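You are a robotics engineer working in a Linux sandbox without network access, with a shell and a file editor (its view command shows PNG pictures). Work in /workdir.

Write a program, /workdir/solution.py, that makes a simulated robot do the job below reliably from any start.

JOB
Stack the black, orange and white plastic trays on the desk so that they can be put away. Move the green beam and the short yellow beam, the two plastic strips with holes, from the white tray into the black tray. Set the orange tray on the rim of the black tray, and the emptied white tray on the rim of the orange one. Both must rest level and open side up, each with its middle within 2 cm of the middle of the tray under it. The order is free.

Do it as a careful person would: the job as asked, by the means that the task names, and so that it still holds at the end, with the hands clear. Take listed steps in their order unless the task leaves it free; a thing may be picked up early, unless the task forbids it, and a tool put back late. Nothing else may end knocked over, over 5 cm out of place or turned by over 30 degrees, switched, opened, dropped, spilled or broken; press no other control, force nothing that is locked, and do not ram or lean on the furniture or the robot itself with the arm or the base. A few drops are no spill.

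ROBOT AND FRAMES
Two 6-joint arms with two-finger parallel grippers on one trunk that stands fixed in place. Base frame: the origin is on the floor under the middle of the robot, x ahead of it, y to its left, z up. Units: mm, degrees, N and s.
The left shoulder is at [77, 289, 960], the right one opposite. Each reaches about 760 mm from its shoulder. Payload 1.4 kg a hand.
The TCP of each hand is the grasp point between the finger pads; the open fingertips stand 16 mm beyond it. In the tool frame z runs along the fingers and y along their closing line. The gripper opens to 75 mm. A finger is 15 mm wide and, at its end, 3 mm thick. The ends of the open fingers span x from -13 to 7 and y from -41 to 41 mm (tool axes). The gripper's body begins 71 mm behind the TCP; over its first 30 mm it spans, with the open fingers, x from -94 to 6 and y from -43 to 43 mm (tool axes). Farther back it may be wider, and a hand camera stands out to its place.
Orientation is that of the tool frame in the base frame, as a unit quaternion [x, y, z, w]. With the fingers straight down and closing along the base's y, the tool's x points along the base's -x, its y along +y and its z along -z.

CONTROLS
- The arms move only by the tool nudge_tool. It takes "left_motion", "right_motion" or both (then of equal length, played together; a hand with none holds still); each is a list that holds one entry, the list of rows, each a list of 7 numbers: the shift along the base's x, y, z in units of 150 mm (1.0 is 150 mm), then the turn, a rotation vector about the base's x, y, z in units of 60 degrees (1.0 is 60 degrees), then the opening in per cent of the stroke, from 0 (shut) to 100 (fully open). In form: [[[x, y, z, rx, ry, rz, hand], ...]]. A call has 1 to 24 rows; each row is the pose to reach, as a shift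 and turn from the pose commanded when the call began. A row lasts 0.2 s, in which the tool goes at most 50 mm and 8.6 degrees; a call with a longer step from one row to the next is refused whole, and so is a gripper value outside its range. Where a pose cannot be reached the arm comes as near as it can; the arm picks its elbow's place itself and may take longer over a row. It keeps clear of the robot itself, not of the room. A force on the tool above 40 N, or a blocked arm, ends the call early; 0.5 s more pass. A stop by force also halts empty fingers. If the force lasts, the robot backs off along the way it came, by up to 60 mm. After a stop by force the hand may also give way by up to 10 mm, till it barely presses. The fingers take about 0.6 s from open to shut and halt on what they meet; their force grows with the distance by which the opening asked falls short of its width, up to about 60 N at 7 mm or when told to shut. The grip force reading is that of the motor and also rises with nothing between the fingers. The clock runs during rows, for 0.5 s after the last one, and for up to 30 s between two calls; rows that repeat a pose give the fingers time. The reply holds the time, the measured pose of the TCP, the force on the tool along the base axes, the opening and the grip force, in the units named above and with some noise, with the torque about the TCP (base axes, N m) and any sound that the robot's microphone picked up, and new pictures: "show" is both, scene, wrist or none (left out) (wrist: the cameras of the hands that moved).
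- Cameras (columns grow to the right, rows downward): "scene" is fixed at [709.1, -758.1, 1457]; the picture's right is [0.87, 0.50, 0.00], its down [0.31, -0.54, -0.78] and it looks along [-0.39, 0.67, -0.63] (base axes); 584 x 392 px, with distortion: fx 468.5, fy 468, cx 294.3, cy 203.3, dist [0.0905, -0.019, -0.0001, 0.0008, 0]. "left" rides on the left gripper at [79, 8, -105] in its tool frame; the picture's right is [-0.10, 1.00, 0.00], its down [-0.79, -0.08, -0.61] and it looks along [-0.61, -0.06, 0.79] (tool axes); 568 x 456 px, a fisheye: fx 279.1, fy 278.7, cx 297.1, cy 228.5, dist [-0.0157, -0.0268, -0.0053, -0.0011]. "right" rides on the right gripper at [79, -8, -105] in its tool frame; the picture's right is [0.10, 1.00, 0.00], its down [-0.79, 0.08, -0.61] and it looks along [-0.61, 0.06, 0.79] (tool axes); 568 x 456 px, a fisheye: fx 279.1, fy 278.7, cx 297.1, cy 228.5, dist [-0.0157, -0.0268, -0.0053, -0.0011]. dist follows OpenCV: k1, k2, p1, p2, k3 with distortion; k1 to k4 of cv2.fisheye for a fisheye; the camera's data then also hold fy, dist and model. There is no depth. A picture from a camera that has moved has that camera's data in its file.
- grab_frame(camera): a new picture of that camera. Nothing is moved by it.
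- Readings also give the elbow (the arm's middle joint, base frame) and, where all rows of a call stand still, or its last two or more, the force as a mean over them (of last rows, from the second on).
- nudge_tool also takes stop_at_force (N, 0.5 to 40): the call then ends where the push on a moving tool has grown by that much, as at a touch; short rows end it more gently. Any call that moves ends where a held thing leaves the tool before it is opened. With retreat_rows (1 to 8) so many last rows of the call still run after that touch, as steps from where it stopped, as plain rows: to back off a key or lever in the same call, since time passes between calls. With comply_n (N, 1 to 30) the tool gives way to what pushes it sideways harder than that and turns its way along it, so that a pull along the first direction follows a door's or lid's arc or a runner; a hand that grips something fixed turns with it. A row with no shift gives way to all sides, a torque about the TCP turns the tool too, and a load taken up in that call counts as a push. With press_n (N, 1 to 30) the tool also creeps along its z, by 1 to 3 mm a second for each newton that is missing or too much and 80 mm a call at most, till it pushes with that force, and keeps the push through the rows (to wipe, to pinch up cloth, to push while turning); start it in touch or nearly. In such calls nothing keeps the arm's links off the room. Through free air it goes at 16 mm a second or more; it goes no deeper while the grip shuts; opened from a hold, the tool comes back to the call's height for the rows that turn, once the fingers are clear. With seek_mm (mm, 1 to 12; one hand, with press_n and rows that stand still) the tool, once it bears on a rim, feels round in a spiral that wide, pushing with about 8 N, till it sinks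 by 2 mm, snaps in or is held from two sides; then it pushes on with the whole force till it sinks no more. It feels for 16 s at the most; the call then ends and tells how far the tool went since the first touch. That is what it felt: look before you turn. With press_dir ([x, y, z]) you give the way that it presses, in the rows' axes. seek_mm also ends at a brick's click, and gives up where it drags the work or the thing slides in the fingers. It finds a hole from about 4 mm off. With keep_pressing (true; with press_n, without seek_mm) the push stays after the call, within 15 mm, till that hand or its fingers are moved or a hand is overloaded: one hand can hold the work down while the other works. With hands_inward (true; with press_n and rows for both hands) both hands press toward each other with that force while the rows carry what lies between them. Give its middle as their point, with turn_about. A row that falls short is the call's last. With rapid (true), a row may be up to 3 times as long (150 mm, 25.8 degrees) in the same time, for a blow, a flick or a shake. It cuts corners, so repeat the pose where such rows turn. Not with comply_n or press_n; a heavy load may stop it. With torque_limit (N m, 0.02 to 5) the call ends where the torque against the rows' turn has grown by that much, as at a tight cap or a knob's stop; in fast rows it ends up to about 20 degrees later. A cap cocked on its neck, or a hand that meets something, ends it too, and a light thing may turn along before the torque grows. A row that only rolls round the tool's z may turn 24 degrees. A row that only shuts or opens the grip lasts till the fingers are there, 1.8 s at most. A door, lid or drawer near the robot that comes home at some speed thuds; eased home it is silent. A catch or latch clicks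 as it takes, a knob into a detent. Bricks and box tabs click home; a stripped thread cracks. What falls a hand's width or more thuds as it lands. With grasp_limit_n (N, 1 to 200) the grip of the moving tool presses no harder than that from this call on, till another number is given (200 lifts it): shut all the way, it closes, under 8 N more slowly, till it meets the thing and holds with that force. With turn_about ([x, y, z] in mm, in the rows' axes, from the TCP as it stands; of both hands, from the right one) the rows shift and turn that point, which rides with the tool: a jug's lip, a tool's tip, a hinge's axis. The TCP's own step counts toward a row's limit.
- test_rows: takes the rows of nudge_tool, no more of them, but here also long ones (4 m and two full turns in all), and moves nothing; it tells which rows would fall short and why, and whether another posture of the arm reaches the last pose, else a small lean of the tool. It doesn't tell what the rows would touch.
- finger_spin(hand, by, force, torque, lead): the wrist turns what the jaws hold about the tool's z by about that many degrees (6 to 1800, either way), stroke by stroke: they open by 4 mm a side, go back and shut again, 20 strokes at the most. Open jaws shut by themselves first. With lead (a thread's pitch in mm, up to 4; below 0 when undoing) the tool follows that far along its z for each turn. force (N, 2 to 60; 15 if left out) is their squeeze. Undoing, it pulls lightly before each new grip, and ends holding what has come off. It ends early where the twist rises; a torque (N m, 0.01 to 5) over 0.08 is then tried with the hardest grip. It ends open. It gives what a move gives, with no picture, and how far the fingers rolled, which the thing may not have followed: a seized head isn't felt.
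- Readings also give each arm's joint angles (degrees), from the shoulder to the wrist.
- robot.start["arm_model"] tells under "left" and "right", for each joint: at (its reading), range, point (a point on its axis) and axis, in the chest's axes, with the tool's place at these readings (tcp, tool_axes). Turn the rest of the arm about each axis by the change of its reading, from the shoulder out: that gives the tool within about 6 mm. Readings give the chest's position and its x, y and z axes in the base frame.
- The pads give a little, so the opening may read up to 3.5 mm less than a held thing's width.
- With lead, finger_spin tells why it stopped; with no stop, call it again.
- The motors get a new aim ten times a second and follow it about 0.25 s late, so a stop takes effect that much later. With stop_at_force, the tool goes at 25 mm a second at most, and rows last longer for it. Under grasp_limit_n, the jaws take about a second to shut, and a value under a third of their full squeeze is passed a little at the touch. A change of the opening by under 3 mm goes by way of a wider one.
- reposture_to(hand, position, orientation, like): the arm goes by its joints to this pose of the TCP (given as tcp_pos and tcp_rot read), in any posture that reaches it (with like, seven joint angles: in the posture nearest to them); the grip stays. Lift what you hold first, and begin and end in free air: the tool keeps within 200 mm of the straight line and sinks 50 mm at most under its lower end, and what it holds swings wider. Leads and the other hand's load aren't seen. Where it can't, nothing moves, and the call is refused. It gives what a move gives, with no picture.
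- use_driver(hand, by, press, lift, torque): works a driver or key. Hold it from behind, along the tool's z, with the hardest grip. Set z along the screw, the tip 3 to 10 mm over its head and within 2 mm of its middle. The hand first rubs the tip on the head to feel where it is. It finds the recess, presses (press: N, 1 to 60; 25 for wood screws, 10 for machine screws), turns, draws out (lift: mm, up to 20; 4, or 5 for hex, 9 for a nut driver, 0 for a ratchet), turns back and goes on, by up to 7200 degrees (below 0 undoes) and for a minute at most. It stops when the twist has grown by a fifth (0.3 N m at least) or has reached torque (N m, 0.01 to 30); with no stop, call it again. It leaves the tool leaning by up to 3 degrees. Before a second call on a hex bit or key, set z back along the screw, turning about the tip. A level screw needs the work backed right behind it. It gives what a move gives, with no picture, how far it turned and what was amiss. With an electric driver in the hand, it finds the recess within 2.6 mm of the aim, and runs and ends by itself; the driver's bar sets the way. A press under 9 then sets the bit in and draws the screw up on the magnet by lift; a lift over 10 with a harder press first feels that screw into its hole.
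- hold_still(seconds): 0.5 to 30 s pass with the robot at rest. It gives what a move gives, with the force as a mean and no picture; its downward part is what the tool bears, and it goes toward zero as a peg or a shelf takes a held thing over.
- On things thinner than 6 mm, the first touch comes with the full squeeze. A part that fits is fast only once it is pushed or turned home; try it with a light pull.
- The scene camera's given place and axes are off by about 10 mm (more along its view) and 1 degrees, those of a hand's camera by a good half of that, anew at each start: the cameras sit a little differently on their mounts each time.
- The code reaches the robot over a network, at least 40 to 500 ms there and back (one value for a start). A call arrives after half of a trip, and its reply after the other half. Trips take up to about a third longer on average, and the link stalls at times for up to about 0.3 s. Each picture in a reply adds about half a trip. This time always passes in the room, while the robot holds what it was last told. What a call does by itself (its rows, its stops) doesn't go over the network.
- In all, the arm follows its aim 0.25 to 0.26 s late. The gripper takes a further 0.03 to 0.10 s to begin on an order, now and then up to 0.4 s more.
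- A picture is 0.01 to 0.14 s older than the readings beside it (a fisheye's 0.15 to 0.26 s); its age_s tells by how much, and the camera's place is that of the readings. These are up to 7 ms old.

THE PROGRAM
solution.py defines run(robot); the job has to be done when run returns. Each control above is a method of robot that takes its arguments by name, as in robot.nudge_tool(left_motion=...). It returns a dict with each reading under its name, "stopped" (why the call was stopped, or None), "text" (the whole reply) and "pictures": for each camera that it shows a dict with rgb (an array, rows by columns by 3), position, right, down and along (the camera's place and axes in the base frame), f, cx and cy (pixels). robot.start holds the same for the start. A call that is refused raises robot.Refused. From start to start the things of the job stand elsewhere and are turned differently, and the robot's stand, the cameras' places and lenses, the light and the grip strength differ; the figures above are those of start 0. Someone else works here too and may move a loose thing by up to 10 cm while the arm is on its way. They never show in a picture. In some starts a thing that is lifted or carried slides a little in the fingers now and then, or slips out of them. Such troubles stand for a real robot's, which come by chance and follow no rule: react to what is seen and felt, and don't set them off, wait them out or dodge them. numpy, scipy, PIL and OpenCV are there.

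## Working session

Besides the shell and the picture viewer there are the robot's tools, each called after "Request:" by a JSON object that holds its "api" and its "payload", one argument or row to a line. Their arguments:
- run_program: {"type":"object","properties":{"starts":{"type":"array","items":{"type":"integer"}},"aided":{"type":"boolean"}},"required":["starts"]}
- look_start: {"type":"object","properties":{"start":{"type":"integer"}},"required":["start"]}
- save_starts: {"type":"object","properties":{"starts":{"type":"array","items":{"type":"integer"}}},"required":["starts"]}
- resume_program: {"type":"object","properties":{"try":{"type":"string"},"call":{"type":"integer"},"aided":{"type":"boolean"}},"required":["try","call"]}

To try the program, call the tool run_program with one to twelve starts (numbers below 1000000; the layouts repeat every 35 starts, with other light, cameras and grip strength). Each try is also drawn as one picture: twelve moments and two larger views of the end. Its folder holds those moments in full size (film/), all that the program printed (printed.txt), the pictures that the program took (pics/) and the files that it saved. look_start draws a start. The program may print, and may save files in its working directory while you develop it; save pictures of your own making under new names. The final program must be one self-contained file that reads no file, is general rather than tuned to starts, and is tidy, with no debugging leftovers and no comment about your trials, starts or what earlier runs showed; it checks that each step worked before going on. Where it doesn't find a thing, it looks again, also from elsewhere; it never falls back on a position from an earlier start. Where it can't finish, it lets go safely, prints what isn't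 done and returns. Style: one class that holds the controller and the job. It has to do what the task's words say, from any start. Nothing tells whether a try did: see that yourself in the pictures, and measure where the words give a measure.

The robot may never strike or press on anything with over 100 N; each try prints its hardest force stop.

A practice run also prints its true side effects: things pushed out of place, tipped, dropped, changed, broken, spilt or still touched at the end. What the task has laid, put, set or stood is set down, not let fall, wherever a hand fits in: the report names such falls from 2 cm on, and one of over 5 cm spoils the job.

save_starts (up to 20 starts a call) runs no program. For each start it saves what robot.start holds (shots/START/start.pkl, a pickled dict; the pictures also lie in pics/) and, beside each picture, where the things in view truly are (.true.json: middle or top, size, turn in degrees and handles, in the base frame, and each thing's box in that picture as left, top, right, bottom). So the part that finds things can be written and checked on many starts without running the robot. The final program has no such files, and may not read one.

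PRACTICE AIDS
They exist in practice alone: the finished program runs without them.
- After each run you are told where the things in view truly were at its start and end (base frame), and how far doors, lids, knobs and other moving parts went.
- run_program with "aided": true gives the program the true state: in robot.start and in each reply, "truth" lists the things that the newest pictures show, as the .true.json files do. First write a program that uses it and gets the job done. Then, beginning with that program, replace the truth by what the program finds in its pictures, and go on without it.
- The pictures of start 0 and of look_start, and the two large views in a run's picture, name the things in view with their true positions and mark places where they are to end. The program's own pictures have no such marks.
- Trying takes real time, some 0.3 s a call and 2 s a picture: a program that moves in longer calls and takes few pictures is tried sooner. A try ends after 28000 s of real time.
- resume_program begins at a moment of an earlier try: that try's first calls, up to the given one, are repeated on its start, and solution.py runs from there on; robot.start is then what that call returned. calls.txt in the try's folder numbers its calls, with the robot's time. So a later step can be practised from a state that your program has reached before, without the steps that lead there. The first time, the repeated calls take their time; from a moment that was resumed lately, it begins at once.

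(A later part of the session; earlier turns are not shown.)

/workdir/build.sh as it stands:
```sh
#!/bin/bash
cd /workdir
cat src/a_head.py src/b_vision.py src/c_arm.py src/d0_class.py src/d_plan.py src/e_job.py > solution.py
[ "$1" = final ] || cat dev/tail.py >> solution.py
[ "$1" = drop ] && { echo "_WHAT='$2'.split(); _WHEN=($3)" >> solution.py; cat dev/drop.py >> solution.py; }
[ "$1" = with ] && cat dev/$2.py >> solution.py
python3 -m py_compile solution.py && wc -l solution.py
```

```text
truly, at the start (base frame, mm): eleven-hole beam middle [600.0, -280.0, 749.0], turned -90.0 degrees; lost parts tray top [594.0, -45.0, 743.0], turned 57.0 degrees; five-hole beam middle [555.0, -280.0, 749.0], turned -90.0 degrees; axles tray middle [656.0, 182.0, 760.0], turned -90.0 degrees; lost parts tray middle [594.0, -45.0, 760.0], turned 57.0 degrees; long beams tray middle [580.0, -280.0, 760.0], turned -90.0 degrees; main keyboard first control key middle [487.0, -569.0, 757.0], slid to -0.0 (shut 0.0, open 4.0); main keyboard first system key middle [493.0, -592.0, 757.0], slid to -0.0 (shut 0.0, open 4.0); main keyboard first shift key middle [508.0, -573.0, 757.0], slid to -0.0 (shut 0.0, open 4.0); main keyboard first alt key middle [500.0, -615.0, 757.0], slid to -0.0 (shut 0.0, open 4.0); main keyboard caps lock key middle [525.0, -564.0, 757.0], slid to -0.0 (shut 0.0, open 4.0); main keyboard letter z key middle [516.0, -603.0, 757.0], slid to -0.0 (shut 0.0, open 4.0); main keyboard letter a key middle [532.0, -589.0, 757.0], slid to -0.0 (shut 0.0, open 4.0); main keyboard tab key middle [542.0, -556.0, 757.0], slid to -0.0 (shut 0.0, open 4.0); main keyboard letter x key middle [521.0, -621.0, 757.0], slid to -0.0 (shut 0.0, open 4.0); main keyboard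 letter s key middle [537.0, -607.0, 757.0], slid to -0.0 (shut 0.0, open 4.0)
truly, at the end (base frame, mm): eleven-hole beam middle [576.0, -63.0, 749.0], turned -158.0 degrees; lost parts tray top [594.0, -45.0, 743.0], turned 57.0 degrees; axles tray middle [594.0, -45.0, 800.0], turned -68.0 degrees; lost parts tray middle [594.0, -45.0, 760.0], turned 57.0 degrees; long beams tray middle [596.0, -42.0, 840.0], turned -132.0 degrees; main keyboard first control key middle [487.0, -569.0, 757.0], slid to -0.0 (shut 0.0, open 4.0); main keyboard first shift key middle [508.0, -573.0, 757.0], slid to -0.0 (shut 0.0, open 4.0); main keyboard caps lock key middle [525.0, -564.0, 757.0], slid to -0.0 (shut 0.0, open 4.0); main keyboard first system key middle [493.0, -592.0, 757.0], slid to -0.0 (shut 0.0, open 4.0); main keyboard tab key middle [542.0, -556.0, 757.0], slid to -0.0 (shut 0.0, open 4.0); main keyboard grave key middle [559.0, -546.0, 757.0], slid to -0.0 (shut 0.0, open 4.0); red ball middle [620.0, -468.0, 766.0], turned -90.0 degrees; main keyboard letter a key middle [532.0, -589.0, 757.0], slid to -0.0 (shut 0.0, open 4.0); main keyboard letter z key middle [516.0, -603.0, 757.0], slid to -0.0 (shut 0.0, open 4.0); main keyboard first alt key middle [500.0, -615.0, 757.0], slid to -0.0 (shut 0.0, open 4.0); main keyboard letter q key middle [549.0, -579.0, 757.0], slid to -0.0 (shut 0.0, open 4.0)
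truly, parts that move: main keyboard first control key slides from 0 (shut) to 4 (open) mm: -0 at the start, -0 to -0 on the way, -0 at the end; main keyboard first system key slides from 0 (shut) to 4 (open) mm: -0 at the start, -0 to -0 on the way, -0 at the end; main keyboard first shift key slides from 0 (shut) to 4 (open) mm: -0 at the start, -0 to -0 on the way, -0 at the end; main keyboard first alt key slides from 0 (shut) to 4 (open) mm: -0 at the start, -0 to -0 on the way, -0 at the end; main keyboard caps lock key slides from 0 (shut) to 4 (open) mm: -0 at the start, -0 to -0 on the way, -0 at the end; main keyboard letter z key slides from 0 (shut) to 4 (open) mm: -0 at the start, -0 to -0 on the way, -0 at the end; main keyboard letter a key slides from 0 (shut) to 4 (open) mm: -0 at the start, -0 to -0 on the way, -0 at the end; main keyboard tab key slides from 0 (shut) to 4 (open) mm: -0 at the start, -0 to -0 on the way, -0 at the end
done

start 86: the program ran to its end; ended at 200 s after 82 calls; force stops 0; side effects: none; picture: runs/029_start86/film.png
truly, at the start (base frame, mm): eleven-hole beam middle [500.0, -180.0, 749.0], turned -90.0 degrees; lost parts tray top [524.0, 45.0, 743.0], turned -47.0 degrees; five-hole beam middle [455.0, -180.0, 749.0], turned -90.0 degrees; axles tray middle [439.0, 278.0, 760.0], turned -90.0 degrees; lost parts tray middle [524.0, 45.0, 760.0], turned -47.0 degrees; long beams tray middle [480.0, -180.0, 760.0], turned -90.0 degrees; main keyboard first control key middle [387.0, -469.0, 757.0], slid to -0.0 (shut 0.0, open 4.0); main keyboard first system key middle [393.0, -492.0, 757.0], slid to -0.0 (shut 0.0, open 4.0); main keyboard first shift key middle [408.0, -473.0, 757.0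], slid to -0.0 (shut 0.0, open 4.0); main keyboard first alt key middle [400.0, -515.0, 757.0], slid to -0.0 (shut 0.0, open 4.0); main keyboard letter z key middle [416.0, -503.0, 757.0], slid to -0.0 (shut 0.0, open 4.0); main keyboard caps lock key middle [425.0, -463.0, 757.0], slid to -0.0 (shut 0.0, open 4.0); main keyboard letter x key middle [421.0, -521.0, 757.0], slid to -0.0 (shut 0.0, open 4.0); main keyboard letter a key middle [432.0, -489.0, 757.0], slid to -0.0 (shut 0.0, open 4.0); main keyboard tab key middle [442.0, -456.0, 757.0], slid to -0.0 (shut 0.0, open 4.0); main keyboard letter s key middle [437.0, -507.0, 757.0], slid to -0.0 (shut 0.0, open 4.0)
truly, at the end (base frame, mm): eleven-hole beam middle [508.0, 63.0, 749.0], turned -179.0 degrees; axles tray middle [524.0, 44.0, 800.0], turned -133.0 degrees; lost parts tray middle [524.0, 45.0, 760.0], turned -47.0 degrees; long beams tray middle [525.0, 44.0, 840.0], turned -77.0 degrees; main keyboard first control key middle [387.0, -469.0, 757.0], slid to -0.0 (shut 0.0, open 4.0); main keyboard first shift key middle [408.0, -473.0, 757.0], slid to -0.0 (shut 0.0, open 4.0); main keyboard caps lock key middle [425.0, -463.0, 757.0], slid to -0.0 (shut 0.0, open 4.0); main keyboard tab key middle [442.0, -456.0, 757.0], slid to -0.0 (shut 0.0, open 4.0); main keyboard first system key middle [393.0, -492.0, 757.0], slid to -0.0 (shut 0.0, open 4.0); main keyboard grave key middle [459.0, -446.0, 757.0], slid to -0.0 (shut 0.0, open 4.0); main keyboard letter a key middle [432.0, -489.0, 757.0], slid to -0.0 (shut 0.0, open 4.0); main keyboard letter q key middle [449.0, -479.0, 757.0], slid to -0.0 (shut 0.0, open 4.0); main keyboard letter z key middle [416.0, -503.0, 757.0], slid to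 -0.0 (shut 0.0, open 4.0); main keyboard digit one key middle [464.0, -464.0, 757.0], slid to -0.0 (shut 0.0, open 4.0); main keyboard escape key middle [485.0, -439.0, 757.0], slid to -0.0 (shut 0.0, open 4.0); main keyboard first alt key middle [400.0, -515.0, 757.0], slid to -0.0 (shut 0.0, open 4.0)
truly, parts that move: main keyboard first control key slides from 0 (shut) to 4 (open) mm: -0 at the start, -0 to -0 on the way, -0 at the end; main keyboard first system key slides from 0 (shut) to 4 (open) mm: -0 at the start, -0 to -0 on the way, -0 at the end; main keyboard first shift key slides from 0 (shut) to 4 (open) mm: -0 at the start, -0 to -0 on the way, -0 at the end; main keyboard first alt key slides from 0 (shut) to 4 (open) mm: -0 at the start, -0 to -0 on the way, -0 at the end; main keyboard letter z key slides from 0 (shut) to 4 (open) mm: -0 at the start, -0 to -0 on the way, -0 at the end; main keyboard caps lock key slides from 0 (shut) to 4 (open) mm: -0 at the start, -0 to -0 on the way, -0 at the end; main keyboard letter x key slides from 0 (shut) to 4 (open) mm: -0 at the start, -0 to -0 on the way, -0 at the end; main keyboard letter a key slides from 0 (shut) to 4 (open) mm: -0 at the start, -0 to -0 on the way, -0 at the end
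done

start 87: the program ran to its end; ended at 187 s after 87 calls; force stops 0; side effects: none; picture: runs/029_start87/film.png
truly, at the start (base frame, mm): eleven-hole beam middle [550.0, -230.0, 749.0], turned -90.0 degrees; lost parts tray top [468.0, 29.0, 743.0], turned 99.0 degrees; five-hole beam middle [505.0, -230.0, 749.0], turned -90.0 degrees; axles tray middle [600.0, 258.0, 760.0], turned -90.0 degrees; lost parts tray middle [468.0, 29.0, 760.0], turned 99.0 degrees; long beams tray middle [530.0, -230.0, 760.0], turned -90.0 degrees; main keyboard first control key middle [437.0, -519.0, 757.0], slid to -0.0 (shut 0.0, open 4.0); main keyboard first system key middle [443.0, -542.0, 757.0], slid to -0.0 (shut 0.0, open 4.0); main keyboard first alt key middle [450.0, -565.0, 757.0], slid to -0.0 (shut 0.0, open 4.0); main keyboard first shift key middle [458.0, -523.0, 757.0], slid to -0.0 (shut 0.0, open 4.0); main keyboard letter z key middle [466.0, -553.0, 757.0], slid to -0.0 (shut 0.0, open 4.0); main keyboard caps lock key middle [475.0, -513.0, 757.0], slid to -0.0 (shut 0.0, open 4.0); main keyboard letter x key middle [471.0, -571.0, 757.0], slid to -0.0 (shut 0.0, open 4.0); main keyboard letter a key middle [482.0, -539.0, 757.0], slid to -0.0 (shut 0.0, open 4.0); main keyboard letter c key middle [477.0, -590.0, 757.0], slid to -0.0 (shut 0.0, open 4.0); main keyboard letter s key middle [487.0, -557.0, 757.0], slid to -0.0 (shut 0.0, open 4.0)
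truly, at the end (base frame, mm): five-hole beam middle [481.0, -20.0, 749.0], turned -92.0 degrees; axles tray middle [466.0, 30.0, 800.0], turned -153.0 degrees; lost parts tray middle [465.0, 30.0, 760.0], turned 98.0 degrees; long beams tray middle [466.0, 31.0, 840.0], turned -60.0 degrees; main keyboard first control key middle [437.0, -519.0, 757.0], slid to -0.0 (shut 0.0, open 4.0); main keyboard first shift key middle [458.0, -523.0, 757.0], slid to -0.0 (shut 0.0, open 4.0); main keyboard caps lock key middle [475.0, -513.0, 757.0], slid to -0.0 (shut 0.0, open 4.0); main keyboard first system key middle [443.0, -542.0, 757.0], slid to -0.0 (shut 0.0, open 4.0); main keyboard tab key middle [492.0, -506.0, 757.0], slid to -0.0 (shut 0.0, open 4.0); main keyboard grave key middle [509.0, -496.0, 757.0], slid to -0.0 (shut 0.0, open 4.0); red ball middle [570.0, -418.0, 766.0], turned -90.0 degrees; main keyboard letter a key middle [482.0, -539.0, 757.0], slid to -0.0 (shut 0.0, open 4.0); main keyboard letter z key middle [466.0, -553.0, 757.0], slid to -0.0 (shut 0.0, open 4.0); main keyboard letter q key middle [499.0, -529.0, 757.0], slid to -0.0 (shut 0.0, open 4.0); main keyboard escape key middle [535.0, -489.0, 757.0], slid to -0.0 (shut 0.0, open 4.0); main keyboard first alt key middle [450.0, -565.0, 757.0], slid to -0.0 (shut 0.0, open 4.0)
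truly, parts that move: main keyboard first control key slides from 0 (shut) to 4 (open) mm: -0 at the start, -0 to -0 on the way, -0 at the end; main keyboard first system key slides from 0 (shut) to 4 (open) mm: -0 at the start, -0 to -0 on the way, -0 at the end; main keyboard first alt key slides from 0 (shut) to 4 (open) mm: -0 at the start, -0 to -0 on the way, -0 at the end; main keyboard first shift key slides from 0 (shut) to 4 (open) mm: -0 at the start, -0 to -0 on the way, -0 at the end; main keyboard letter z key slides from 0 (shut) to 4 (open) mm: -0 at the start, -0 to -0 on the way, -0 at the end; main keyboard caps lock key slides from 0 (shut) to 4 (open) mm: -0 at the start, -0 to -0 on the way, -0 at the end; main keyboard letter x key slides from 0 (shut) to 4 (open) mm: -0 at the start, -0 to -0 on the way, -0 at the end; main keyboard letter a key slides from 0 (shut) to 4 (open) mm: -0 at the start, -0 to -0 on the way, -0 at the end
done

start 88: the program ran to its end; ended at 204 s after 90 calls; force stops 0; side effects: none; picture: runs/029_start88/film.png
truly, at the start (base frame, mm): eleven-hole beam middle [500.0, -180.0, 749.0], turned -90.0 degrees; lost parts tray top [506.0, 66.0, 743.0], turned -149.0 degrees; five-hole beam middle [455.0, -180.0, 749.0], turned -90.0 degrees; axles tray middle [515.0, 286.0, 760.0], turned -90.0 degrees; lost parts tray middle [506.0, 66.0, 760.0], turned -149.0 degrees; long beams tray middle [480.0, -180.0, 760.0], turned -90.0 degrees; main keyboard first system key middle [393.0, -492.0, 757.0], slid to -0.0 (shut 0.0, open 4.0); main keyboard first control key middle [387.0, -469.0, 757.0], slid to -0.0 (shut 0.0, open 4.0); main keyboard first alt key middle [400.0, -515.0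, 757.0], slid to -0.0 (shut 0.0, open 4.0); main keyboard first shift key middle [408.0, -473.0, 757.0], slid to -0.0 (shut 0.0, open 4.0); main keyboard letter z key middle [416.0, -503.0, 757.0], slid to -0.0 (shut 0.0, open 4.0); main keyboard letter x key middle [421.0, -521.0, 757.0], slid to -0.0 (shut 0.0, open 4.0); main keyboard caps lock key middle [425.0, -463.0, 757.0], slid to -0.0 (shut 0.0, open 4.0); main keyboard letter a key middle [432.0, -489.0, 757.0], slid to -0.0 (shut 0.0, open 4.0); main keyboard letter c key middle [427.0, -539.0, 757.0], slid to -0.0 (shut 0.0, open 4.0); main keyboard letter s key middle [437.0, -507.0, 757.0], slid to -0.0 (shut 0.0, open 4.0)
truly, at the end (base frame, mm): eleven-hole beam middle [477.0, 50.0, 749.0], turned -105.0 degrees; lost parts tray top [504.0, 68.0, 743.0], turned -149.0 degrees; five-hole beam middle [450.0, 66.0, 749.0], turned -117.0 degrees; axles tray middle [503.0, 69.0, 800.0], turned -60.0 degrees; lost parts tray middle [504.0, 68.0, 760.0], turned -149.0 degrees; long beams tray middle [503.0, 71.0, 840.0], turned -123.0 degrees; main keyboard first control key middle [387.0, -469.0, 757.0], slid to -0.0 (shut 0.0, open 4.0); main keyboard first shift key middle [408.0, -473.0, 757.0], slid to -0.0 (shut 0.0, open 4.0); main keyboard caps lock key middle [425.0, -463.0, 757.0], slid to -0.0 (shut 0.0, open 4.0); main keyboard tab key middle [442.0, -456.0, 757.0], slid to -0.0 (shut 0.0, open 4.0); main keyboard first system key middle [393.0, -492.0, 757.0], slid to -0.0 (shut 0.0, open 4.0); main keyboard grave key middle [459.0, -446.0, 757.0], slid to -0.0 (shut 0.0, open 4.0); main keyboard letter a key middle [432.0, -489.0, 757.0], slid to -0.0 (shut 0.0, open 4.0); main keyboard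 letter q key middle [449.0, -479.0, 757.0], slid to -0.0 (shut 0.0, open 4.0); main keyboard letter z key middle [416.0, -503.0, 757.0], slid to -0.0 (shut 0.0, open 4.0); main keyboard digit one key middle [464.0, -464.0, 757.0], slid to -0.0 (shut 0.0, open 4.0)
truly, parts that move: main keyboard first system key slides from 0 (shut) to 4 (open) mm: -0 at the start, -0 to -0 on the way, -0 at the end; main keyboard first control key slides from 0 (shut) to 4 (open) mm: -0 at the start, -0 to -0 on the way, -0 at the end; main keyboard first alt key slides from 0 (shut) to 4 (open) mm: -0 at the start, -0 to -0 on the way, -0 at the end; main keyboard first shift key slides from 0 (shut) to 4 (open) mm: -0 at the start, -0 to -0 on the way, -0 at the end; main keyboard letter z key slides from 0 (shut) to 4 (open) mm: -0 at the start, -0 to -0 on the way, -0 at the end; main keyboard letter x key slides from 0 (shut) to 4 (open) mm: -0 at the start, -0 to -0 on the way, -0 at the end; main keyboard caps lock key slides from 0 (shut) to 4 (open) mm: -0 at the start, -0 to -0 on the way, -0 at the end; main keyboard letter a key slides from 0 (shut) to 4 (open) mm: -0 at the start, -0 to -0 on the way, -0 at the end
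done

start 91: the program ran to its end; ended at 195 s after 81 calls; force stops 0; side effects: none; picture: runs/029_start91/film.png
truly, at the start (base frame, mm): eleven-hole beam middle [500.0, -230.0, 749.0], turned -90.0 degrees; lost parts tray top [588.0, 29.0, 743.0], turned -122.0 degrees; five-hole beam middle [455.0, -230.0, 749.0], turned -90.0 degrees; axles tray middle [424.0, 324.0, 760.0], turned -90.0 degrees; lost parts tray middle [588.0, 29.0, 760.0], turned -122.0 degrees; long beams tray middle [480.0, -230.0, 760.0], turned -90.0 degrees; main keyboard first control key middle [387.0, -519.0, 757.0], slid to -0.0 (shut 0.0, open 4.0); main keyboard first system key middle [393.0, -542.0, 757.0], slid to -0.0 (shut 0.0, open 4.0); main keyboard first alt key middle [400.0, -565.0, 757.0], slid to -0.0 (shut 0.0, open 4.0); main keyboard first shift key middle [408.0, -523.0, 757.0], slid to -0.0 (shut 0.0, open 4.0); main keyboard letter z key middle [416.0, -553.0, 757.0], slid to -0.0 (shut 0.0, open 4.0); main keyboard caps lock key middle [425.0, -513.0, 757.0], slid to -0.0 (shut 0.0, open 4.0); main keyboard letter x key middle [421.0, -571.0, 757.0], slid to -0.0 (shut 0.0, open 4.0); main keyboard letter a key middle [432.0, -539.0, 757.0], slid to -0.0 (shut 0.0, open 4.0); main keyboard letter s key middle [437.0, -557.0, 757.0], slid to -0.0 (shut 0.0, open 4.0); main keyboard letter c key middle [427.0, -589.0, 757.0], slid to -0.0 (shut 0.0, open 4.0)
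truly, at the end (base frame, mm): eleven-hole beam middle [564.0, 18.0, 749.0], turned 36.0 degrees; lost parts tray top [588.0, 29.0, 743.0], turned -122.0 degrees; axles tray middle [588.0, 25.0, 800.0], turned -58.0 degrees; lost parts tray middle [588.0, 29.0, 760.0], turned -122.0 degrees; long beams tray middle [591.0, 23.0, 840.0], turned -140.0 degrees; main keyboard first control key middle [387.0, -519.0, 757.0], slid to -0.0 (shut 0.0, open 4.0); main keyboard caps lock key middle [425.0, -513.0, 757.0], slid to -0.0 (shut 0.0, open 4.0); main keyboard first shift key middle [408.0, -523.0, 757.0], slid to -0.0 (shut 0.0, open 4.0); main keyboard tab key middle [442.0, -506.0, 757.0], slid to -0.0 (shut 0.0, open 4.0); red ball middle [520.0, -418.0, 766.0], turned -90.0 degrees; main keyboard grave key middle [459.0, -496.0, 757.0], slid to -0.0 (shut 0.0, open 4.0); main keyboard first system key middle [393.0, -542.0, 757.0], slid to -0.0 (shut 0.0, open 4.0); main keyboard escape key middle [485.0, -489.0, 757.0], slid to -0.0 (shut 0.0, open 4.0); main keyboard digit one key middle [464.0, -514.0, 757.0], slid to -0.0 (shut 0.0, open 4.0); main keyboard letter a key middle [432.0, -539.0, 757.0], slid to -0.0 (shut 0.0, open 4.0); main keyboard letter q key middle [449.0, -529.0, 757.0], slid to -0.0 (shut 0.0, open 4.0)
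truly, parts that move: main keyboard first control key slides from 0 (shut) to 4 (open) mm: -0 at the start, -0 to -0 on the way, -0 at the end; main keyboard first system key slides from 0 (shut) to 4 (open) mm: -0 at the start, -0 to -0 on the way, -0 at the end; main keyboard first alt key slides from 0 (shut) to 4 (open) mm: -0 at the start, -0 to -0 on the way, -0 at the end; main keyboard first shift key slides from 0 (shut) to 4 (open) mm: -0 at the start, -0 to -0 on the way, -0 at the end; main keyboard letter z key slides from 0 (shut) to 4 (open) mm: -0 at the start, -0 to -0 on the way, -0 at the end; main keyboard caps lock key slides from 0 (shut) to 4 (open) mm: -0 at the start, -0 to -0 on the way, -0 at the end; main keyboard letter x key slides from 0 (shut) to 4 (open) mm: -0 at the start, -0 to -0 on the way, -0 at the end; main keyboard letter a key slides from 0 (shut) to 4 (open) mm: -0 at the start, -0 to -0 on the way, -0 at the end
done

start 94: the program ran to its end; ended at 254 s after 104 calls; force stops 0; side effects: none; picture: runs/029_start94/film.png
truly, at the start (base frame, mm): eleven-hole beam middle [550.0, -230.0, 749.0], turned -90.0 degrees; lost parts tray top [586.0, 15.0, 743.0], turned 24.0 degrees; five-hole beam middle [505.0, -230.0, 749.0], turned -90.0 degrees; axles tray middle [477.0, 349.0, 760.0], turned -90.0 degrees; lost parts tray middle [586.0, 15.0, 760.0], turned 24.0 degrees; long beams tray middle [530.0, -230.0, 760.0], turned -90.0 degrees; main keyboard first control key middle [437.0, -519.0, 757.0], slid to -0.0 (shut 0.0, open 4.0); main keyboard first system key middle [443.0, -542.0, 757.0], slid to -0.0 (shut 0.0, open 4.0); main keyboard first shift key middle [458.0, -523.0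, 757.0], slid to -0.0 (shut 0.0, open 4.0); main keyboard first alt key middle [450.0, -565.0, 757.0], slid to -0.0 (shut 0.0, open 4.0); main keyboard caps lock key middle [475.0, -513.0, 757.0], slid to -0.0 (shut 0.0, open 4.0); main keyboard letter z key middle [466.0, -553.0, 757.0], slid to -0.0 (shut 0.0, open 4.0); main keyboard letter a key middle [482.0, -539.0, 757.0], slid to -0.0 (shut 0.0, open 4.0); main keyboard tab key middle [492.0, -506.0, 757.0], slid to -0.0 (shut 0.0, open 4.0); main keyboard letter x key middle [471.0, -571.0, 757.0], slid to -0.0 (shut 0.0, open 4.0); main keyboard letter s key middle [487.0, -557.0, 757.0], slid to -0.0 (shut 0.0, open 4.0)
truly, at the end (base frame, mm): eleven-hole beam middle [577.0, -17.0, 749.0], turned -174.0 degrees; lost parts tray top [586.0, 15.0, 743.0], turned 24.0 degrees; five-hole beam middle [535.0, 15.0, 749.0], turned -156.0 degrees; axles tray middle [593.0, 7.0, 800.0], turned -61.0 degrees; lost parts tray middle [586.0, 15.0, 760.0], turned 24.0 degrees; long beams tray middle [598.0, 10.0, 840.0], turned -136.0 degrees; main keyboard first control key middle [437.0, -519.0, 757.0], slid to -0.0 (shut 0.0, open 4.0); main keyboard first shift key middle [458.0, -523.0, 757.0], slid to -0.0 (shut 0.0, open 4.0); main keyboard caps lock key middle [475.0, -513.0, 757.0], slid to -0.0 (shut 0.0, open 4.0); main keyboard first system key middle [443.0, -542.0, 757.0], slid to -0.0 (shut 0.0, open 4.0); main keyboard tab key middle [492.0, -506.0, 757.0], slid to -0.0 (shut 0.0, open 4.0); main keyboard grave key middle [509.0, -496.0, 757.0], slid to -0.0 (shut 0.0, open 4.0); main keyboard letter a key middle [482.0, -539.0, 757.0], slid to -0.0 (shut 0.0, open 4.0); red ball middle [570.0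, -418.0, 766.0], turned -90.0 degrees; main keyboard letter z key middle [466.0, -553.0, 757.0], slid to -0.0 (shut 0.0, open 4.0); main keyboard letter q key middle [499.0, -529.0, 757.0], slid to -0.0 (shut 0.0, open 4.0)
truly, parts that move: main keyboard first control key slides from 0 (shut) to 4 (open) mm: -0 at the start, -0 to -0 on the way, -0 at the end; main keyboard first system key slides from 0 (shut) to 4 (open) mm: -0 at the start, -0 to -0 on the way, -0 at the end; main keyboard first shift key slides from 0 (shut) to 4 (open) mm: -0 at the start, -0 to -0 on the way, -0 at the end; main keyboard first alt key slides from 0 (shut) to 4 (open) mm: -0 at the start, -0 to -0 on the way, -0 at the end; main keyboard caps lock key slides from 0 (shut) to 4 (open) mm: -0 at the start, -0 to -0 on the way, -0 at the end; main keyboard letter z key slides from 0 (shut) to 4 (open) mm: -0 at the start, -0 to -0 on the way, -0 at the end; main keyboard letter a key slides from 0 (shut) to 4 (open) mm: -0 at the start, -0 to -0 on the way, -0 at the end; main keyboard tab key slides from 0 (shut) to 4 (open) mm: -0 at the start, -0 to -0 on the way, -0 at the end
a thing has been moved
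done

start 96: the program ran to its end; ended at 194 s after 84 calls; force stops 0; side effects: none; picture: runs/029_start96/film.png
truly, at the start (base frame, mm): eleven-hole beam middle [550.0, -180.0, 749.0], turned -90.0 degrees; lost parts tray top [587.0, 75.0, 743.0], turned 49.0 degrees; five-hole beam middle [505.0, -180.0, 749.0], turned -90.0 degrees; axles tray middle [593.0, 298.0, 760.0], turned -90.0 degrees; lost parts tray middle [587.0, 75.0, 760.0], turned 49.0 degrees; long beams tray middle [530.0, -180.0, 760.0], turned -90.0 degrees; main keyboard first control key middle [437.0, -469.0, 757.0], slid to -0.0 (shut 0.0, open 4.0); main keyboard first system key middle [443.0, -492.0, 757.0], slid to -0.0 (shut 0.0, open 4.0); main keyboard first alt key middle [450.0, -515.0, 757.0], slid to -0.0 (shut 0.0, open 4.0); main keyboard first shift key middle [458.0, -473.0, 757.0], slid to -0.0 (shut 0.0, open 4.0); main keyboard letter z key middle [466.0, -503.0, 757.0], slid to -0.0 (shut 0.0, open 4.0); main keyboard letter x key middle [472.0, -521.0, 757.0], slid to -0.0 (shut 0.0, open 4.0); main keyboard letter c key middle [477.0, -539.0, 757.0], slid to -0.0 (shut 0.0, open 4.0); main keyboard caps lock key middle [475.0, -463.0, 757.0], slid to -0.0 (shut 0.0, open 4.0); main keyboard letter a key middle [482.0, -489.0, 757.0], slid to -0.0 (shut 0.0, open 4.0); main keyboard letter s key middle [487.0, -507.0, 757.0], slid to -0.0 (shut 0.0, open 4.0)
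truly, at the end (base frame, mm): eleven-hole beam middle [562.0, 60.0, 749.0], turned -168.0 degrees; lost parts tray top [587.0, 75.0, 743.0], turned 49.0 degrees; five-hole beam middle [576.0, 23.0, 749.0], turned -141.0 degrees; axles tray middle [588.0, 77.0, 800.0], turned -50.0 degrees; lost parts tray middle [587.0, 75.0, 760.0], turned 49.0 degrees; long beams tray middle [589.0, 81.0, 840.0], turned -126.0 degrees; main keyboard first control key middle [437.0, -469.0, 757.0], slid to -0.0 (shut 0.0, open 4.0); main keyboard first shift key middle [458.0, -473.0, 757.0], slid to -0.0 (shut 0.0, open 4.0); main keyboard first system key middle [443.0, -492.0, 757.0], slid to -0.0 (shut 0.0, open 4.0); main keyboard caps lock key middle [475.0, -463.0, 757.0], slid to -0.0 (shut 0.0, open 4.0); main keyboard tab key middle [492.0, -456.0, 757.0], slid to -0.0 (shut 0.0, open 4.0); main keyboard first alt key middle [450.0, -515.0, 757.0], slid to -0.0 (shut 0.0, open 4.0); main keyboard letter z key middle [466.0, -503.0, 757.0], slid to -0.0 (shut 0.0, open 4.0); main keyboard letter a key middle [482.0, -489.0, 757.0], slid to -0.0 (shut 0.0, open 4.0); main keyboard letter q key middle [499.0, -479.0, 757.0], slid to -0.0 (shut 0.0, open 4.0); main keyboard digit one key middle [515.0, -464.0, 757.0], slid to -0.0 (shut 0.0, open 4.0)
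truly, parts that move: main keyboard first control key slides from 0 (shut) to 4 (open) mm: -0 at the start, -0 to -0 on the way, -0 at the end; main keyboard first system key slides from 0 (shut) to 4 (open) mm: -0 at the start, -0 to -0 on the way, -0 at the end; main keyboard first alt key slides from 0 (shut) to 4 (open) mm: -0 at the start, -0 to -0 on the way, -0 at the end; main keyboard first shift key slides from 0 (shut) to 4 (open) mm: -0 at the start, -0 to -0 on the way, -0 at the end; main keyboard letter z key slides from 0 (shut) to 4 (open) mm: -0 at the start, -0 to -0 on the way, -0 at the end; main keyboard letter x key slides from 0 (shut) to 4 (open) mm: -0 at the start, -0 to -0 on the way, -0 at the end; main keyboard letter c key slides from 0 (shut) to 4 (open) mm: -0 at the start, -0 to -0 on the way, -0 at the end; main keyboard caps lock key slides from 0 (shut) to 4 (open) mm: -0 at the start, -0 to -0 on the way, -0 at the end
done

start 98: the program ran to its end; ended at 203 s after 92 calls; force stops 0; side effects: none; picture: runs/029_start98/film.png
truly, at the start (base frame, mm): eleven-hole beam middle [550.0, -180.0, 749.0], turned -90.0 degrees; lost parts tray top [483.0, 58.0, 743.0], turned 51.0 degrees; five-hole beam middle [505.0, -180.0, 749.0], turned -90.0 degrees; axles tray middle [523.0, 320.0, 760.0], turned -90.0 degrees; lost parts tray middle [483.0, 58.0, 760.0], turned 51.0 degrees; long beams tray middle [530.0, -180.0, 760.0], turned -90.0 degrees; main keyboard first control key middle [437.0, -469.0, 757.0], slid to -0.0 (shut 0.0, open 4.0); main keyboard first system key middle [443.0, -492.0, 757.0], slid to -0.0 (shut 0.0, open 4.0); main keyboard first alt key middle [450.0, -515.0,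 757.0], slid to -0.0 (shut 0.0, open 4.0); main keyboard first shift key middle [458.0, -473.0, 757.0], slid to -0.0 (shut 0.0, open 4.0); main keyboard letter z key middle [466.0, -503.0, 757.0], slid to -0.0 (shut 0.0, open 4.0); main keyboard letter x key middle [472.0, -521.0, 757.0], slid to -0.0 (shut 0.0, open 4.0); main keyboard caps lock key middle [475.0, -463.0, 757.0], slid to -0.0 (shut 0.0, open 4.0); main keyboard letter c key middle [477.0, -539.0, 757.0], slid to -0.0 (shut 0.0, open 4.0); main keyboard letter a key middle [482.0, -489.0, 757.0], slid to -0.0 (shut 0.0, open 4.0); main keyboard letter s key middle [487.0, -507.0, 757.0], slid to -0.0 (shut 0.0, open 4.0)
truly, at the end (base frame, mm): eleven-hole beam middle [464.0, 46.0, 749.0], turned -158.0 degrees; five-hole beam middle [463.0, 12.0, 749.0], turned -161.0 degrees; axles tray middle [482.0, 58.0, 800.0], turned -53.0 degrees; lost parts tray middle [483.0, 58.0, 760.0], turned 51.0 degrees; long beams tray middle [482.0, 61.0, 840.0], turned -139.0 degrees; main keyboard first control key middle [437.0, -469.0, 757.0], slid to -0.0 (shut 0.0, open 4.0); main keyboard first shift key middle [458.0, -473.0, 757.0], slid to -0.0 (shut 0.0, open 4.0); main keyboard first system key middle [443.0, -492.0, 757.0], slid to -0.0 (shut 0.0, open 4.0); main keyboard caps lock key middle [475.0, -463.0, 757.0], slid to -0.0 (shut 0.0, open 4.0); main keyboard tab key middle [492.0, -456.0, 757.0], slid to -0.0 (shut 0.0, open 4.0); main keyboard grave key middle [509.0, -446.0, 757.0], slid to -0.0 (shut 0.0, open 4.0); main keyboard first alt key middle [450.0, -515.0, 757.0], slid to -0.0 (shut 0.0, open 4.0); main keyboard letter z key middle [466.0, -503.0, 757.0], slid to -0.0 (shut 0.0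, open 4.0); main keyboard letter a key middle [482.0, -489.0, 757.0], slid to -0.0 (shut 0.0, open 4.0); main keyboard letter q key middle [499.0, -479.0, 757.0], slid to -0.0 (shut 0.0, open 4.0); main keyboard digit one key middle [515.0, -464.0, 757.0], slid to -0.0 (shut 0.0, open 4.0)
truly, parts that move: main keyboard first control key slides from 0 (shut) to 4 (open) mm: -0 at the start, -0 to -0 on the way, -0 at the end; main keyboard first system key slides from 0 (shut) to 4 (open) mm: -0 at the start, -0 to -0 on the way, -0 at the end; main keyboard first alt key slides from 0 (shut) to 4 (open) mm: -0 at the start, -0 to -0 on the way, -0 at the end; main keyboard first shift key slides from 0 (shut) to 4 (open) mm: -0 at the start, -0 to -0 on the way, -0 at the end; main keyboard letter z key slides from 0 (shut) to 4 (open) mm: -0 at the start, -0 to -0 on the way, -0 at the end; main keyboard letter x key slides from 0 (shut) to 4 (open) mm: -0 at the start, -0 to -0 on the way, -0 at the end; main keyboard caps lock key slides from 0 (shut) to 4 (open) mm: -0 at the start, -0 to -0 on the way, -0 at the end; main keyboard letter c key slides from 0 (shut) to 4 (open) mm: -0 at the start, -0 to -0 on the way, -0 at the end
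done

start 99: the program ran to its end; ended at 196 s after 84 calls; force stops 0; side effects: none; picture: runs/029_start99/film.png
truly, at the start (base frame, mm): eleven-hole beam middle [600.0, -230.0, 749.0], turned -90.0 degrees; lost parts tray top [586.0, -9.0, 743.0], turned -150.0 degrees; five-hole beam middle [555.0, -230.0, 749.0], turned -90.0 degrees; axles tray middle [636.0, 273.0, 760.0], turned -90.0 degrees; lost parts tray middle [586.0, -9.0, 760.0], turned -150.0 degrees; long beams tray middle [580.0, -230.0, 760.0], turned -90.0 degrees; main keyboard first control key middle [487.0, -519.0, 757.0], slid to -0.0 (shut 0.0, open 4.0); main keyboard first system key middle [493.0, -542.0, 757.0], slid to -0.0 (shut 0.0, open 4.0); main keyboard first alt key middle [500.0, -565.0, 757.0], slid to -0.0 (shut 0.0, open 4.0); main keyboard first shift key middle [508.0, -523.0, 757.0], slid to -0.0 (shut 0.0, open 4.0); main keyboard letter z key middle [516.0, -553.0, 757.0], slid to -0.0 (shut 0.0, open 4.0); main keyboard letter x key middle [521.0, -571.0, 757.0], slid to -0.0 (shut 0.0, open 4.0); main keyboard caps lock key middle [525.0, -514.0, 757.0], slid to -0.0 (shut 0.0, open 4.0); main keyboard letter a key middle [532.0, -539.0, 757.0], slid to -0.0 (shut 0.0, open 4.0); main keyboard letter c key middle [527.0, -590.0, 757.0], slid to -0.0 (shut 0.0, open 4.0); main keyboard letter s key middle [537.0, -557.0, 757.0], slid to -0.0 (shut 0.0, open 4.0)
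truly, at the end (base frame, mm): eleven-hole beam middle [572.0, -19.0, 749.0], turned -161.0 degrees; lost parts tray top [586.0, -9.0, 743.0], turned -150.0 degrees; five-hole beam middle [560.0, -56.0, 749.0], turned -157.0 degrees; axles tray middle [588.0, -10.0, 800.0], turned -73.0 degrees; lost parts tray middle [586.0, -9.0, 760.0], turned -150.0 degrees; long beams tray middle [588.0, -7.0, 840.0], turned -140.0 degrees; main keyboard first control key middle [487.0, -519.0, 757.0], slid to -0.0 (shut 0.0, open 4.0); main keyboard first shift key middle [508.0, -523.0, 757.0], slid to -0.0 (shut 0.0, open 4.0); main keyboard first system key middle [493.0, -542.0, 757.0], slid to -0.0 (shut 0.0, open 4.0); main keyboard caps lock key middle [525.0, -514.0, 757.0], slid to -0.0 (shut 0.0, open 4.0); main keyboard tab key middle [542.0, -506.0, 757.0], slid to -0.0 (shut 0.0, open 4.0); main keyboard grave key middle [559.0, -496.0, 757.0], slid to -0.0 (shut 0.0, open 4.0); main keyboard first alt key middle [500.0, -565.0, 757.0], slid to -0.0 (shut 0.0, open 4.0); main keyboard letter z key middle [516.0, -553.0, 757.0], slid to -0.0 (shut 0.0, open 4.0); main keyboard letter a key middle [532.0, -539.0, 757.0], slid to -0.0 (shut 0.0, open 4.0); main keyboard letter q key middle [549.0, -529.0, 757.0], slid to -0.0 (shut 0.0, open 4.0)
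truly, parts that move: main keyboard first control key slides from 0 (shut) to 4 (open) mm: -0 at the start, -0 to -0 on the way, -0 at the end; main keyboard first system key slides from 0 (shut) to 4 (open) mm: -0 at the start, -0 to -0 on the way, -0 at the end; main keyboard first alt key slides from 0 (shut) to 4 (open) mm: -0 at the start, -0 to -0 on the way, -0 at the end; main keyboard first shift key slides from 0 (shut) to 4 (open) mm: -0 at the start, -0 to -0 on the way, -0 at the end; main keyboard letter z key slides from 0 (shut) to 4 (open) mm: -0 at the start, -0 to -0 on the way, -0 at the end; main keyboard letter x key slides from 0 (shut) to 4 (open) mm: -0 at the start, -0 to -0 on the way, -0 at the end; main keyboard caps lock key slides from 0 (shut) to 4 (open) mm: -0 at the start, -0 to -0 on the way, -0 at the end; main keyboard letter a key slides from 0 (shut) to 4 (open) mm: -0 at the start, -0 to -0 on the way, -0 at the end
done
```

```bash
cd /workdir/dev; cat beams.py; python3 beams.py 029
```

```text
"""beams.py 023: for each try, the last hand picture that shows both beams well"""
from lib import *
import glob,json
ims=[]
for run in sorted(glob.glob(f'/workdir/runs/{sys.argv[1]}_*')):
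    best=None
    for f in sorted(glob.glob(run+'/pics/*_[lr]*.png')):
        p=json.load(open(f[:-3]+'json')); im=cv2.imread(f); p['rgb']=im[:,:,::-1]
        p.setdefault('f',p.get('fx')); v=make_view(p)
        c=[[at_height(v,s.mean(0),749) for s in blobs(v,col) if len(s)>n] for col,n in (('green',350),('yellow',130))]
        for g in c[0]:
            for y in c[1]:
                if norm(g-y)<130 and on_desk(g) and norm(g-v.camera[:3,3])<400: best=(f,im,project(v,(g+y)/2))
    if best is None: print('none',run); continue
    f,im,c=best; x,y=np.clip(np.int32(c)-[150,120],0,[268,216]); im=im[y:y+240,x:x+300].copy()
    cv2.putText(im,run.split('start')[-1]+' '+f.split('/')[-1][:-4],(5,20),0,0.6,(0,255,255),2); ims.append(im)
mont(ims,'/workdir/dev/m0.png',4,(300,240))
```

View /workdir/dev/m0.png

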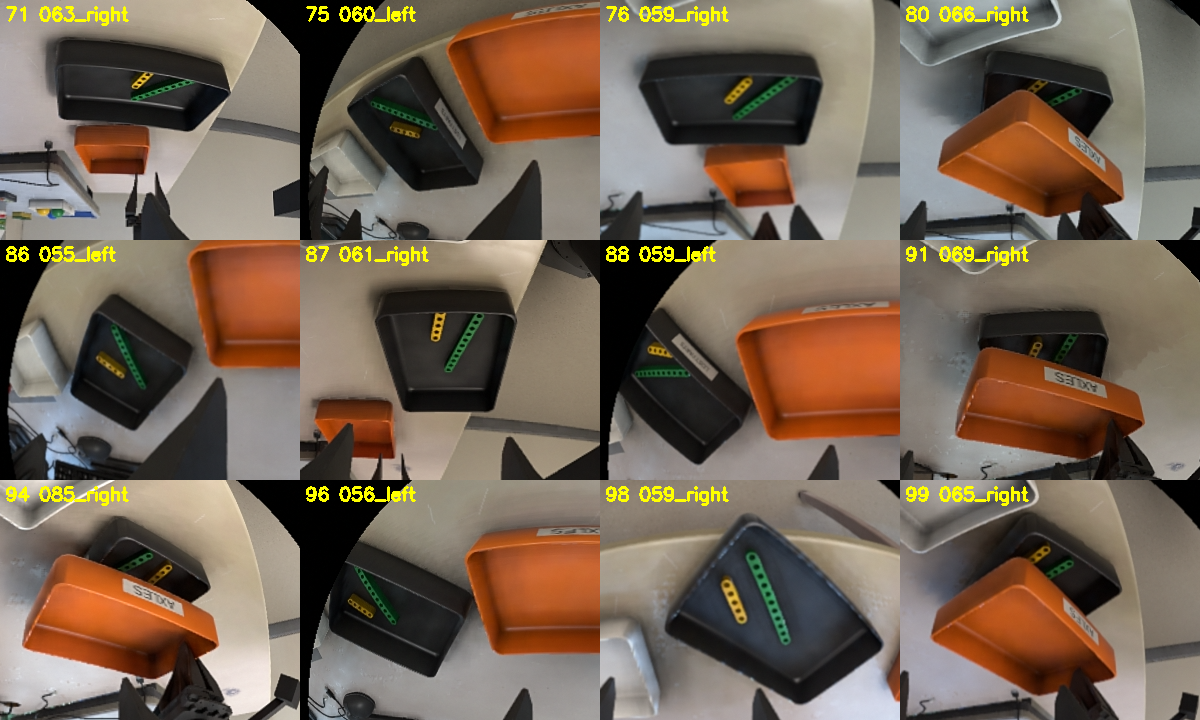

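View /workdir/runs/029_start94/film.png

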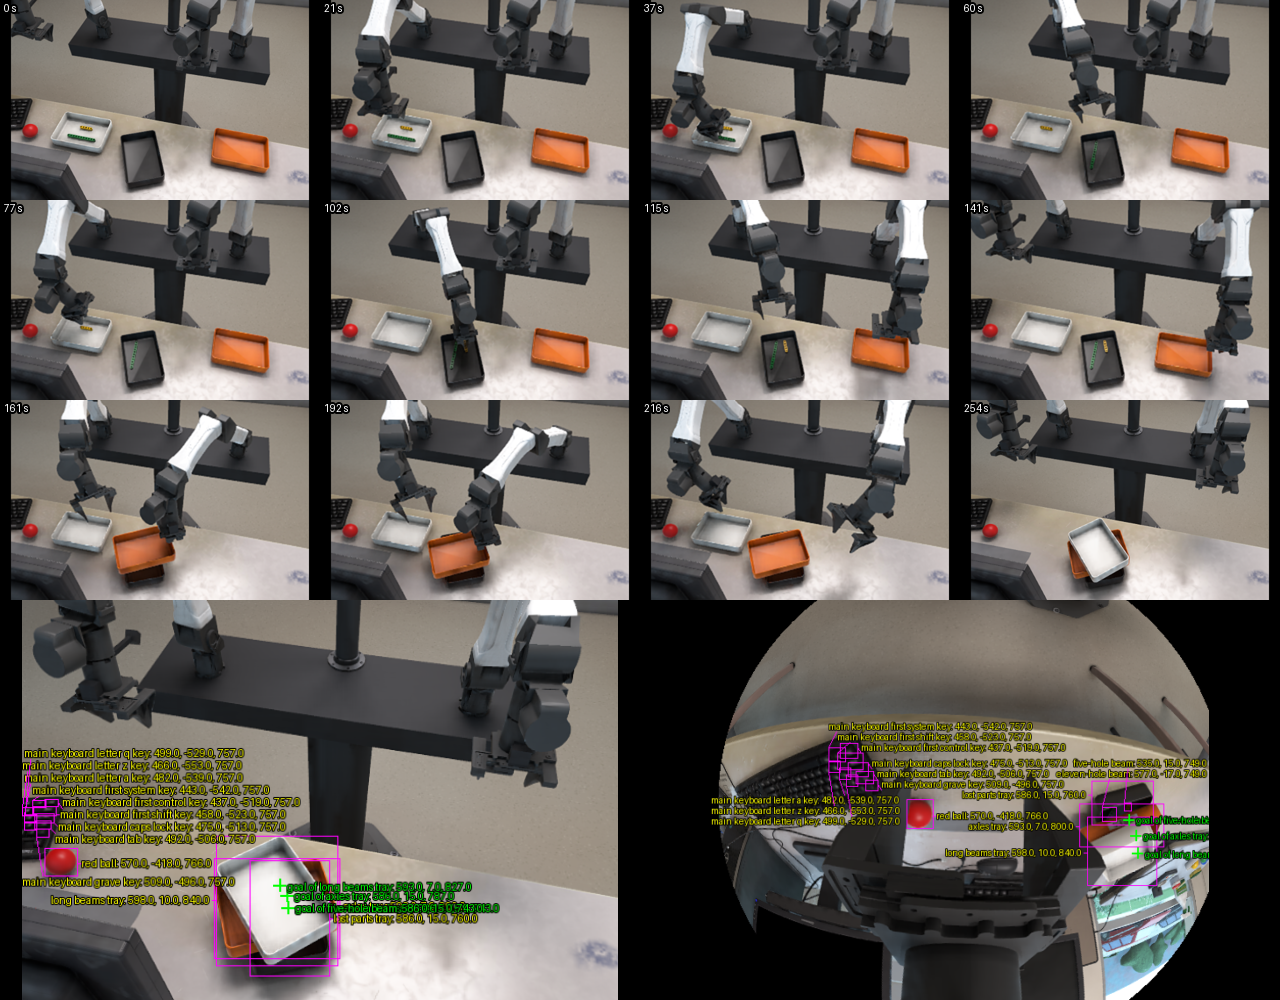

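```bash
cd /workdir; sed -n 66,92p runs/029_start94/calls.txt | cut -c1-160; ls runs/029_start94/pics | grep png | tr '\n' ' '
```

```text
66 168.0 s grab_frame
67 171.0 s nudge_tool
68 171.3 s grab_frame
69 174.6 s nudge_tool
70 175.0 s grab_frame
71 178.1 s nudge_tool
72 178.5 s grab_frame
73 181.6 s nudge_tool
74 181.9 s grab_frame
75 185.1 s nudge_tool
76 185.4 s grab_frame
77 188.7 s nudge_tool
78 189.1 s grab_frame
79 191.5 s nudge_tool
80 193.4 s nudge_tool
81 195.5 s nudge_tool
82 198.9 s nudge_tool
83 199.3 s grab_frame
84 204.9 s nudge_tool
85 205.2 s grab_frame
86 211.4 s nudge_tool
87 216.0 s nudge_tool
88 216.4 s grab_frame
89 217.9 s grab_frame
90 221.7 s nudge_tool
91 223.2 s nudge_tool
92 226.0 s nudge_tool
000_left.png 000_right.png 000_scene.png 001_scene.png 004_right.png 007_right.png 010_right.png 012_right.png 019_right.png 020_right.png 022_right.png 029_right.png 032_right.png 035_right.png 037_right.png 044_right.png 045_right.png 047_right.png 054_right.png 057_left.png 061_right.png 062_left.png 067_left.png 071_right.png 072_left.png 075_left.png 081_right.png 083_right.png 085_right.png 088_right.png 090_right.png 092_right.png 095_right.png 097_right.png 099_right.png 105_right.png 108_right.png 112_left.png 113_right.png 119_left.png 121_left.png 123_left.png 129_left.png 
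```

```bash
cd /workdir; cp solution.py dev/final_v1.py; ./build.sh
```

```text
1519 solution.py
```

Request:
{"api": "run_program", "payload": {
  "starts": [94],
  "aided": true
}}

```text
start 94: the program ran to its end; ended at 239 s after 87 calls; force stops 0; side effects: none; picture: runs/030_start94/film.png
truly, at the start (base frame, mm): eleven-hole beam middle [550.0, -230.0, 749.0], turned -90.0 degrees; lost parts tray top [586.0, 15.0, 743.0], turned 24.0 degrees; five-hole beam middle [505.0, -230.0, 749.0], turned -90.0 degrees; axles tray middle [477.0, 349.0, 760.0], turned -90.0 degrees; lost parts tray middle [586.0, 15.0, 760.0], turned 24.0 degrees; long beams tray middle [530.0, -230.0, 760.0], turned -90.0 degrees; main keyboard first control key middle [437.0, -519.0, 757.0], slid to -0.0 (shut 0.0, open 4.0); main keyboard first system key middle [443.0, -542.0, 757.0], slid to -0.0 (shut 0.0, open 4.0); main keyboard first shift key middle [458.0, -523.0, 757.0], slid to -0.0 (shut 0.0, open 4.0); main keyboard first alt key middle [450.0, -565.0, 757.0], slid to -0.0 (shut 0.0, open 4.0); main keyboard caps lock key middle [475.0, -513.0, 757.0], slid to -0.0 (shut 0.0, open 4.0); main keyboard letter z key middle [466.0, -553.0, 757.0], slid to -0.0 (shut 0.0, open 4.0); main keyboard letter a key middle [482.0, -539.0, 757.0], slid to -0.0 (shut 0.0, open 4.0); main keyboard tab key middle [492.0, -506.0, 757.0], slid to -0.0 (shut 0.0, open 4.0); main keyboard letter x key middle [471.0, -571.0, 757.0], slid to -0.0 (shut 0.0, open 4.0); main keyboard letter s key middle [487.0, -557.0, 757.0], slid to -0.0 (shut 0.0, open 4.0)
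truly, at the end (base frame, mm): eleven-hole beam middle [575.0, -9.0, 749.0], turned -169.0 degrees; lost parts tray top [586.0, 15.0, 743.0], turned 24.0 degrees; five-hole beam middle [536.0, 22.0, 749.0], turned -147.0 degrees; axles tray middle [586.0, 14.0, 800.0], turned -65.0 degrees; lost parts tray middle [586.0, 15.0, 760.0], turned 24.0 degrees; long beams tray middle [587.0, 17.0, 840.0], turned -132.0 degrees; main keyboard first control key middle [437.0, -519.0, 757.0], slid to -0.0 (shut 0.0, open 4.0); main keyboard first shift key middle [458.0, -523.0, 757.0], slid to -0.0 (shut 0.0, open 4.0); main keyboard caps lock key middle [475.0, -513.0, 757.0], slid to -0.0 (shut 0.0, open 4.0); main keyboard first system key middle [443.0, -542.0, 757.0], slid to -0.0 (shut 0.0, open 4.0); main keyboard tab key middle [492.0, -506.0, 757.0], slid to -0.0 (shut 0.0, open 4.0); main keyboard grave key middle [509.0, -496.0, 757.0], slid to -0.0 (shut 0.0, open 4.0); main keyboard letter a key middle [482.0, -539.0, 757.0], slid to -0.0 (shut 0.0, open 4.0); red ball middle [570.0, -418.0, 766.0], turned -90.0 degrees; main keyboard letter z key middle [466.0, -553.0, 757.0], slid to -0.0 (shut 0.0, open 4.0); main keyboard letter q key middle [499.0, -529.0, 757.0], slid to -0.0 (shut 0.0, open 4.0)
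truly, parts that move: main keyboard first control key slides from 0 (shut) to 4 (open) mm: -0 at the start, -0 to -0 on the way, -0 at the end; main keyboard first system key slides from 0 (shut) to 4 (open) mm: -0 at the start, -0 to -0 on the way, -0 at the end; main keyboard first shift key slides from 0 (shut) to 4 (open) mm: -0 at the start, -0 to -0 on the way, -0 at the end; main keyboard first alt key slides from 0 (shut) to 4 (open) mm: -0 at the start, -0 to -0 on the way, -0 at the end; main keyboard caps lock key slides from 0 (shut) to 4 (open) mm: -0 at the start, -0 to -0 on the way, -0 at the end; main keyboard letter z key slides from 0 (shut) to 4 (open) mm: -0 at the start, -0 to -0 on the way, -0 at the end; main keyboard letter a key slides from 0 (shut) to 4 (open) mm: -0 at the start, -0 to -0 on the way, -0 at the end; main keyboard tab key slides from 0 (shut) to 4 (open) mm: -0 at the start, -0 to -0 on the way, -0 at the end
done [87]
```

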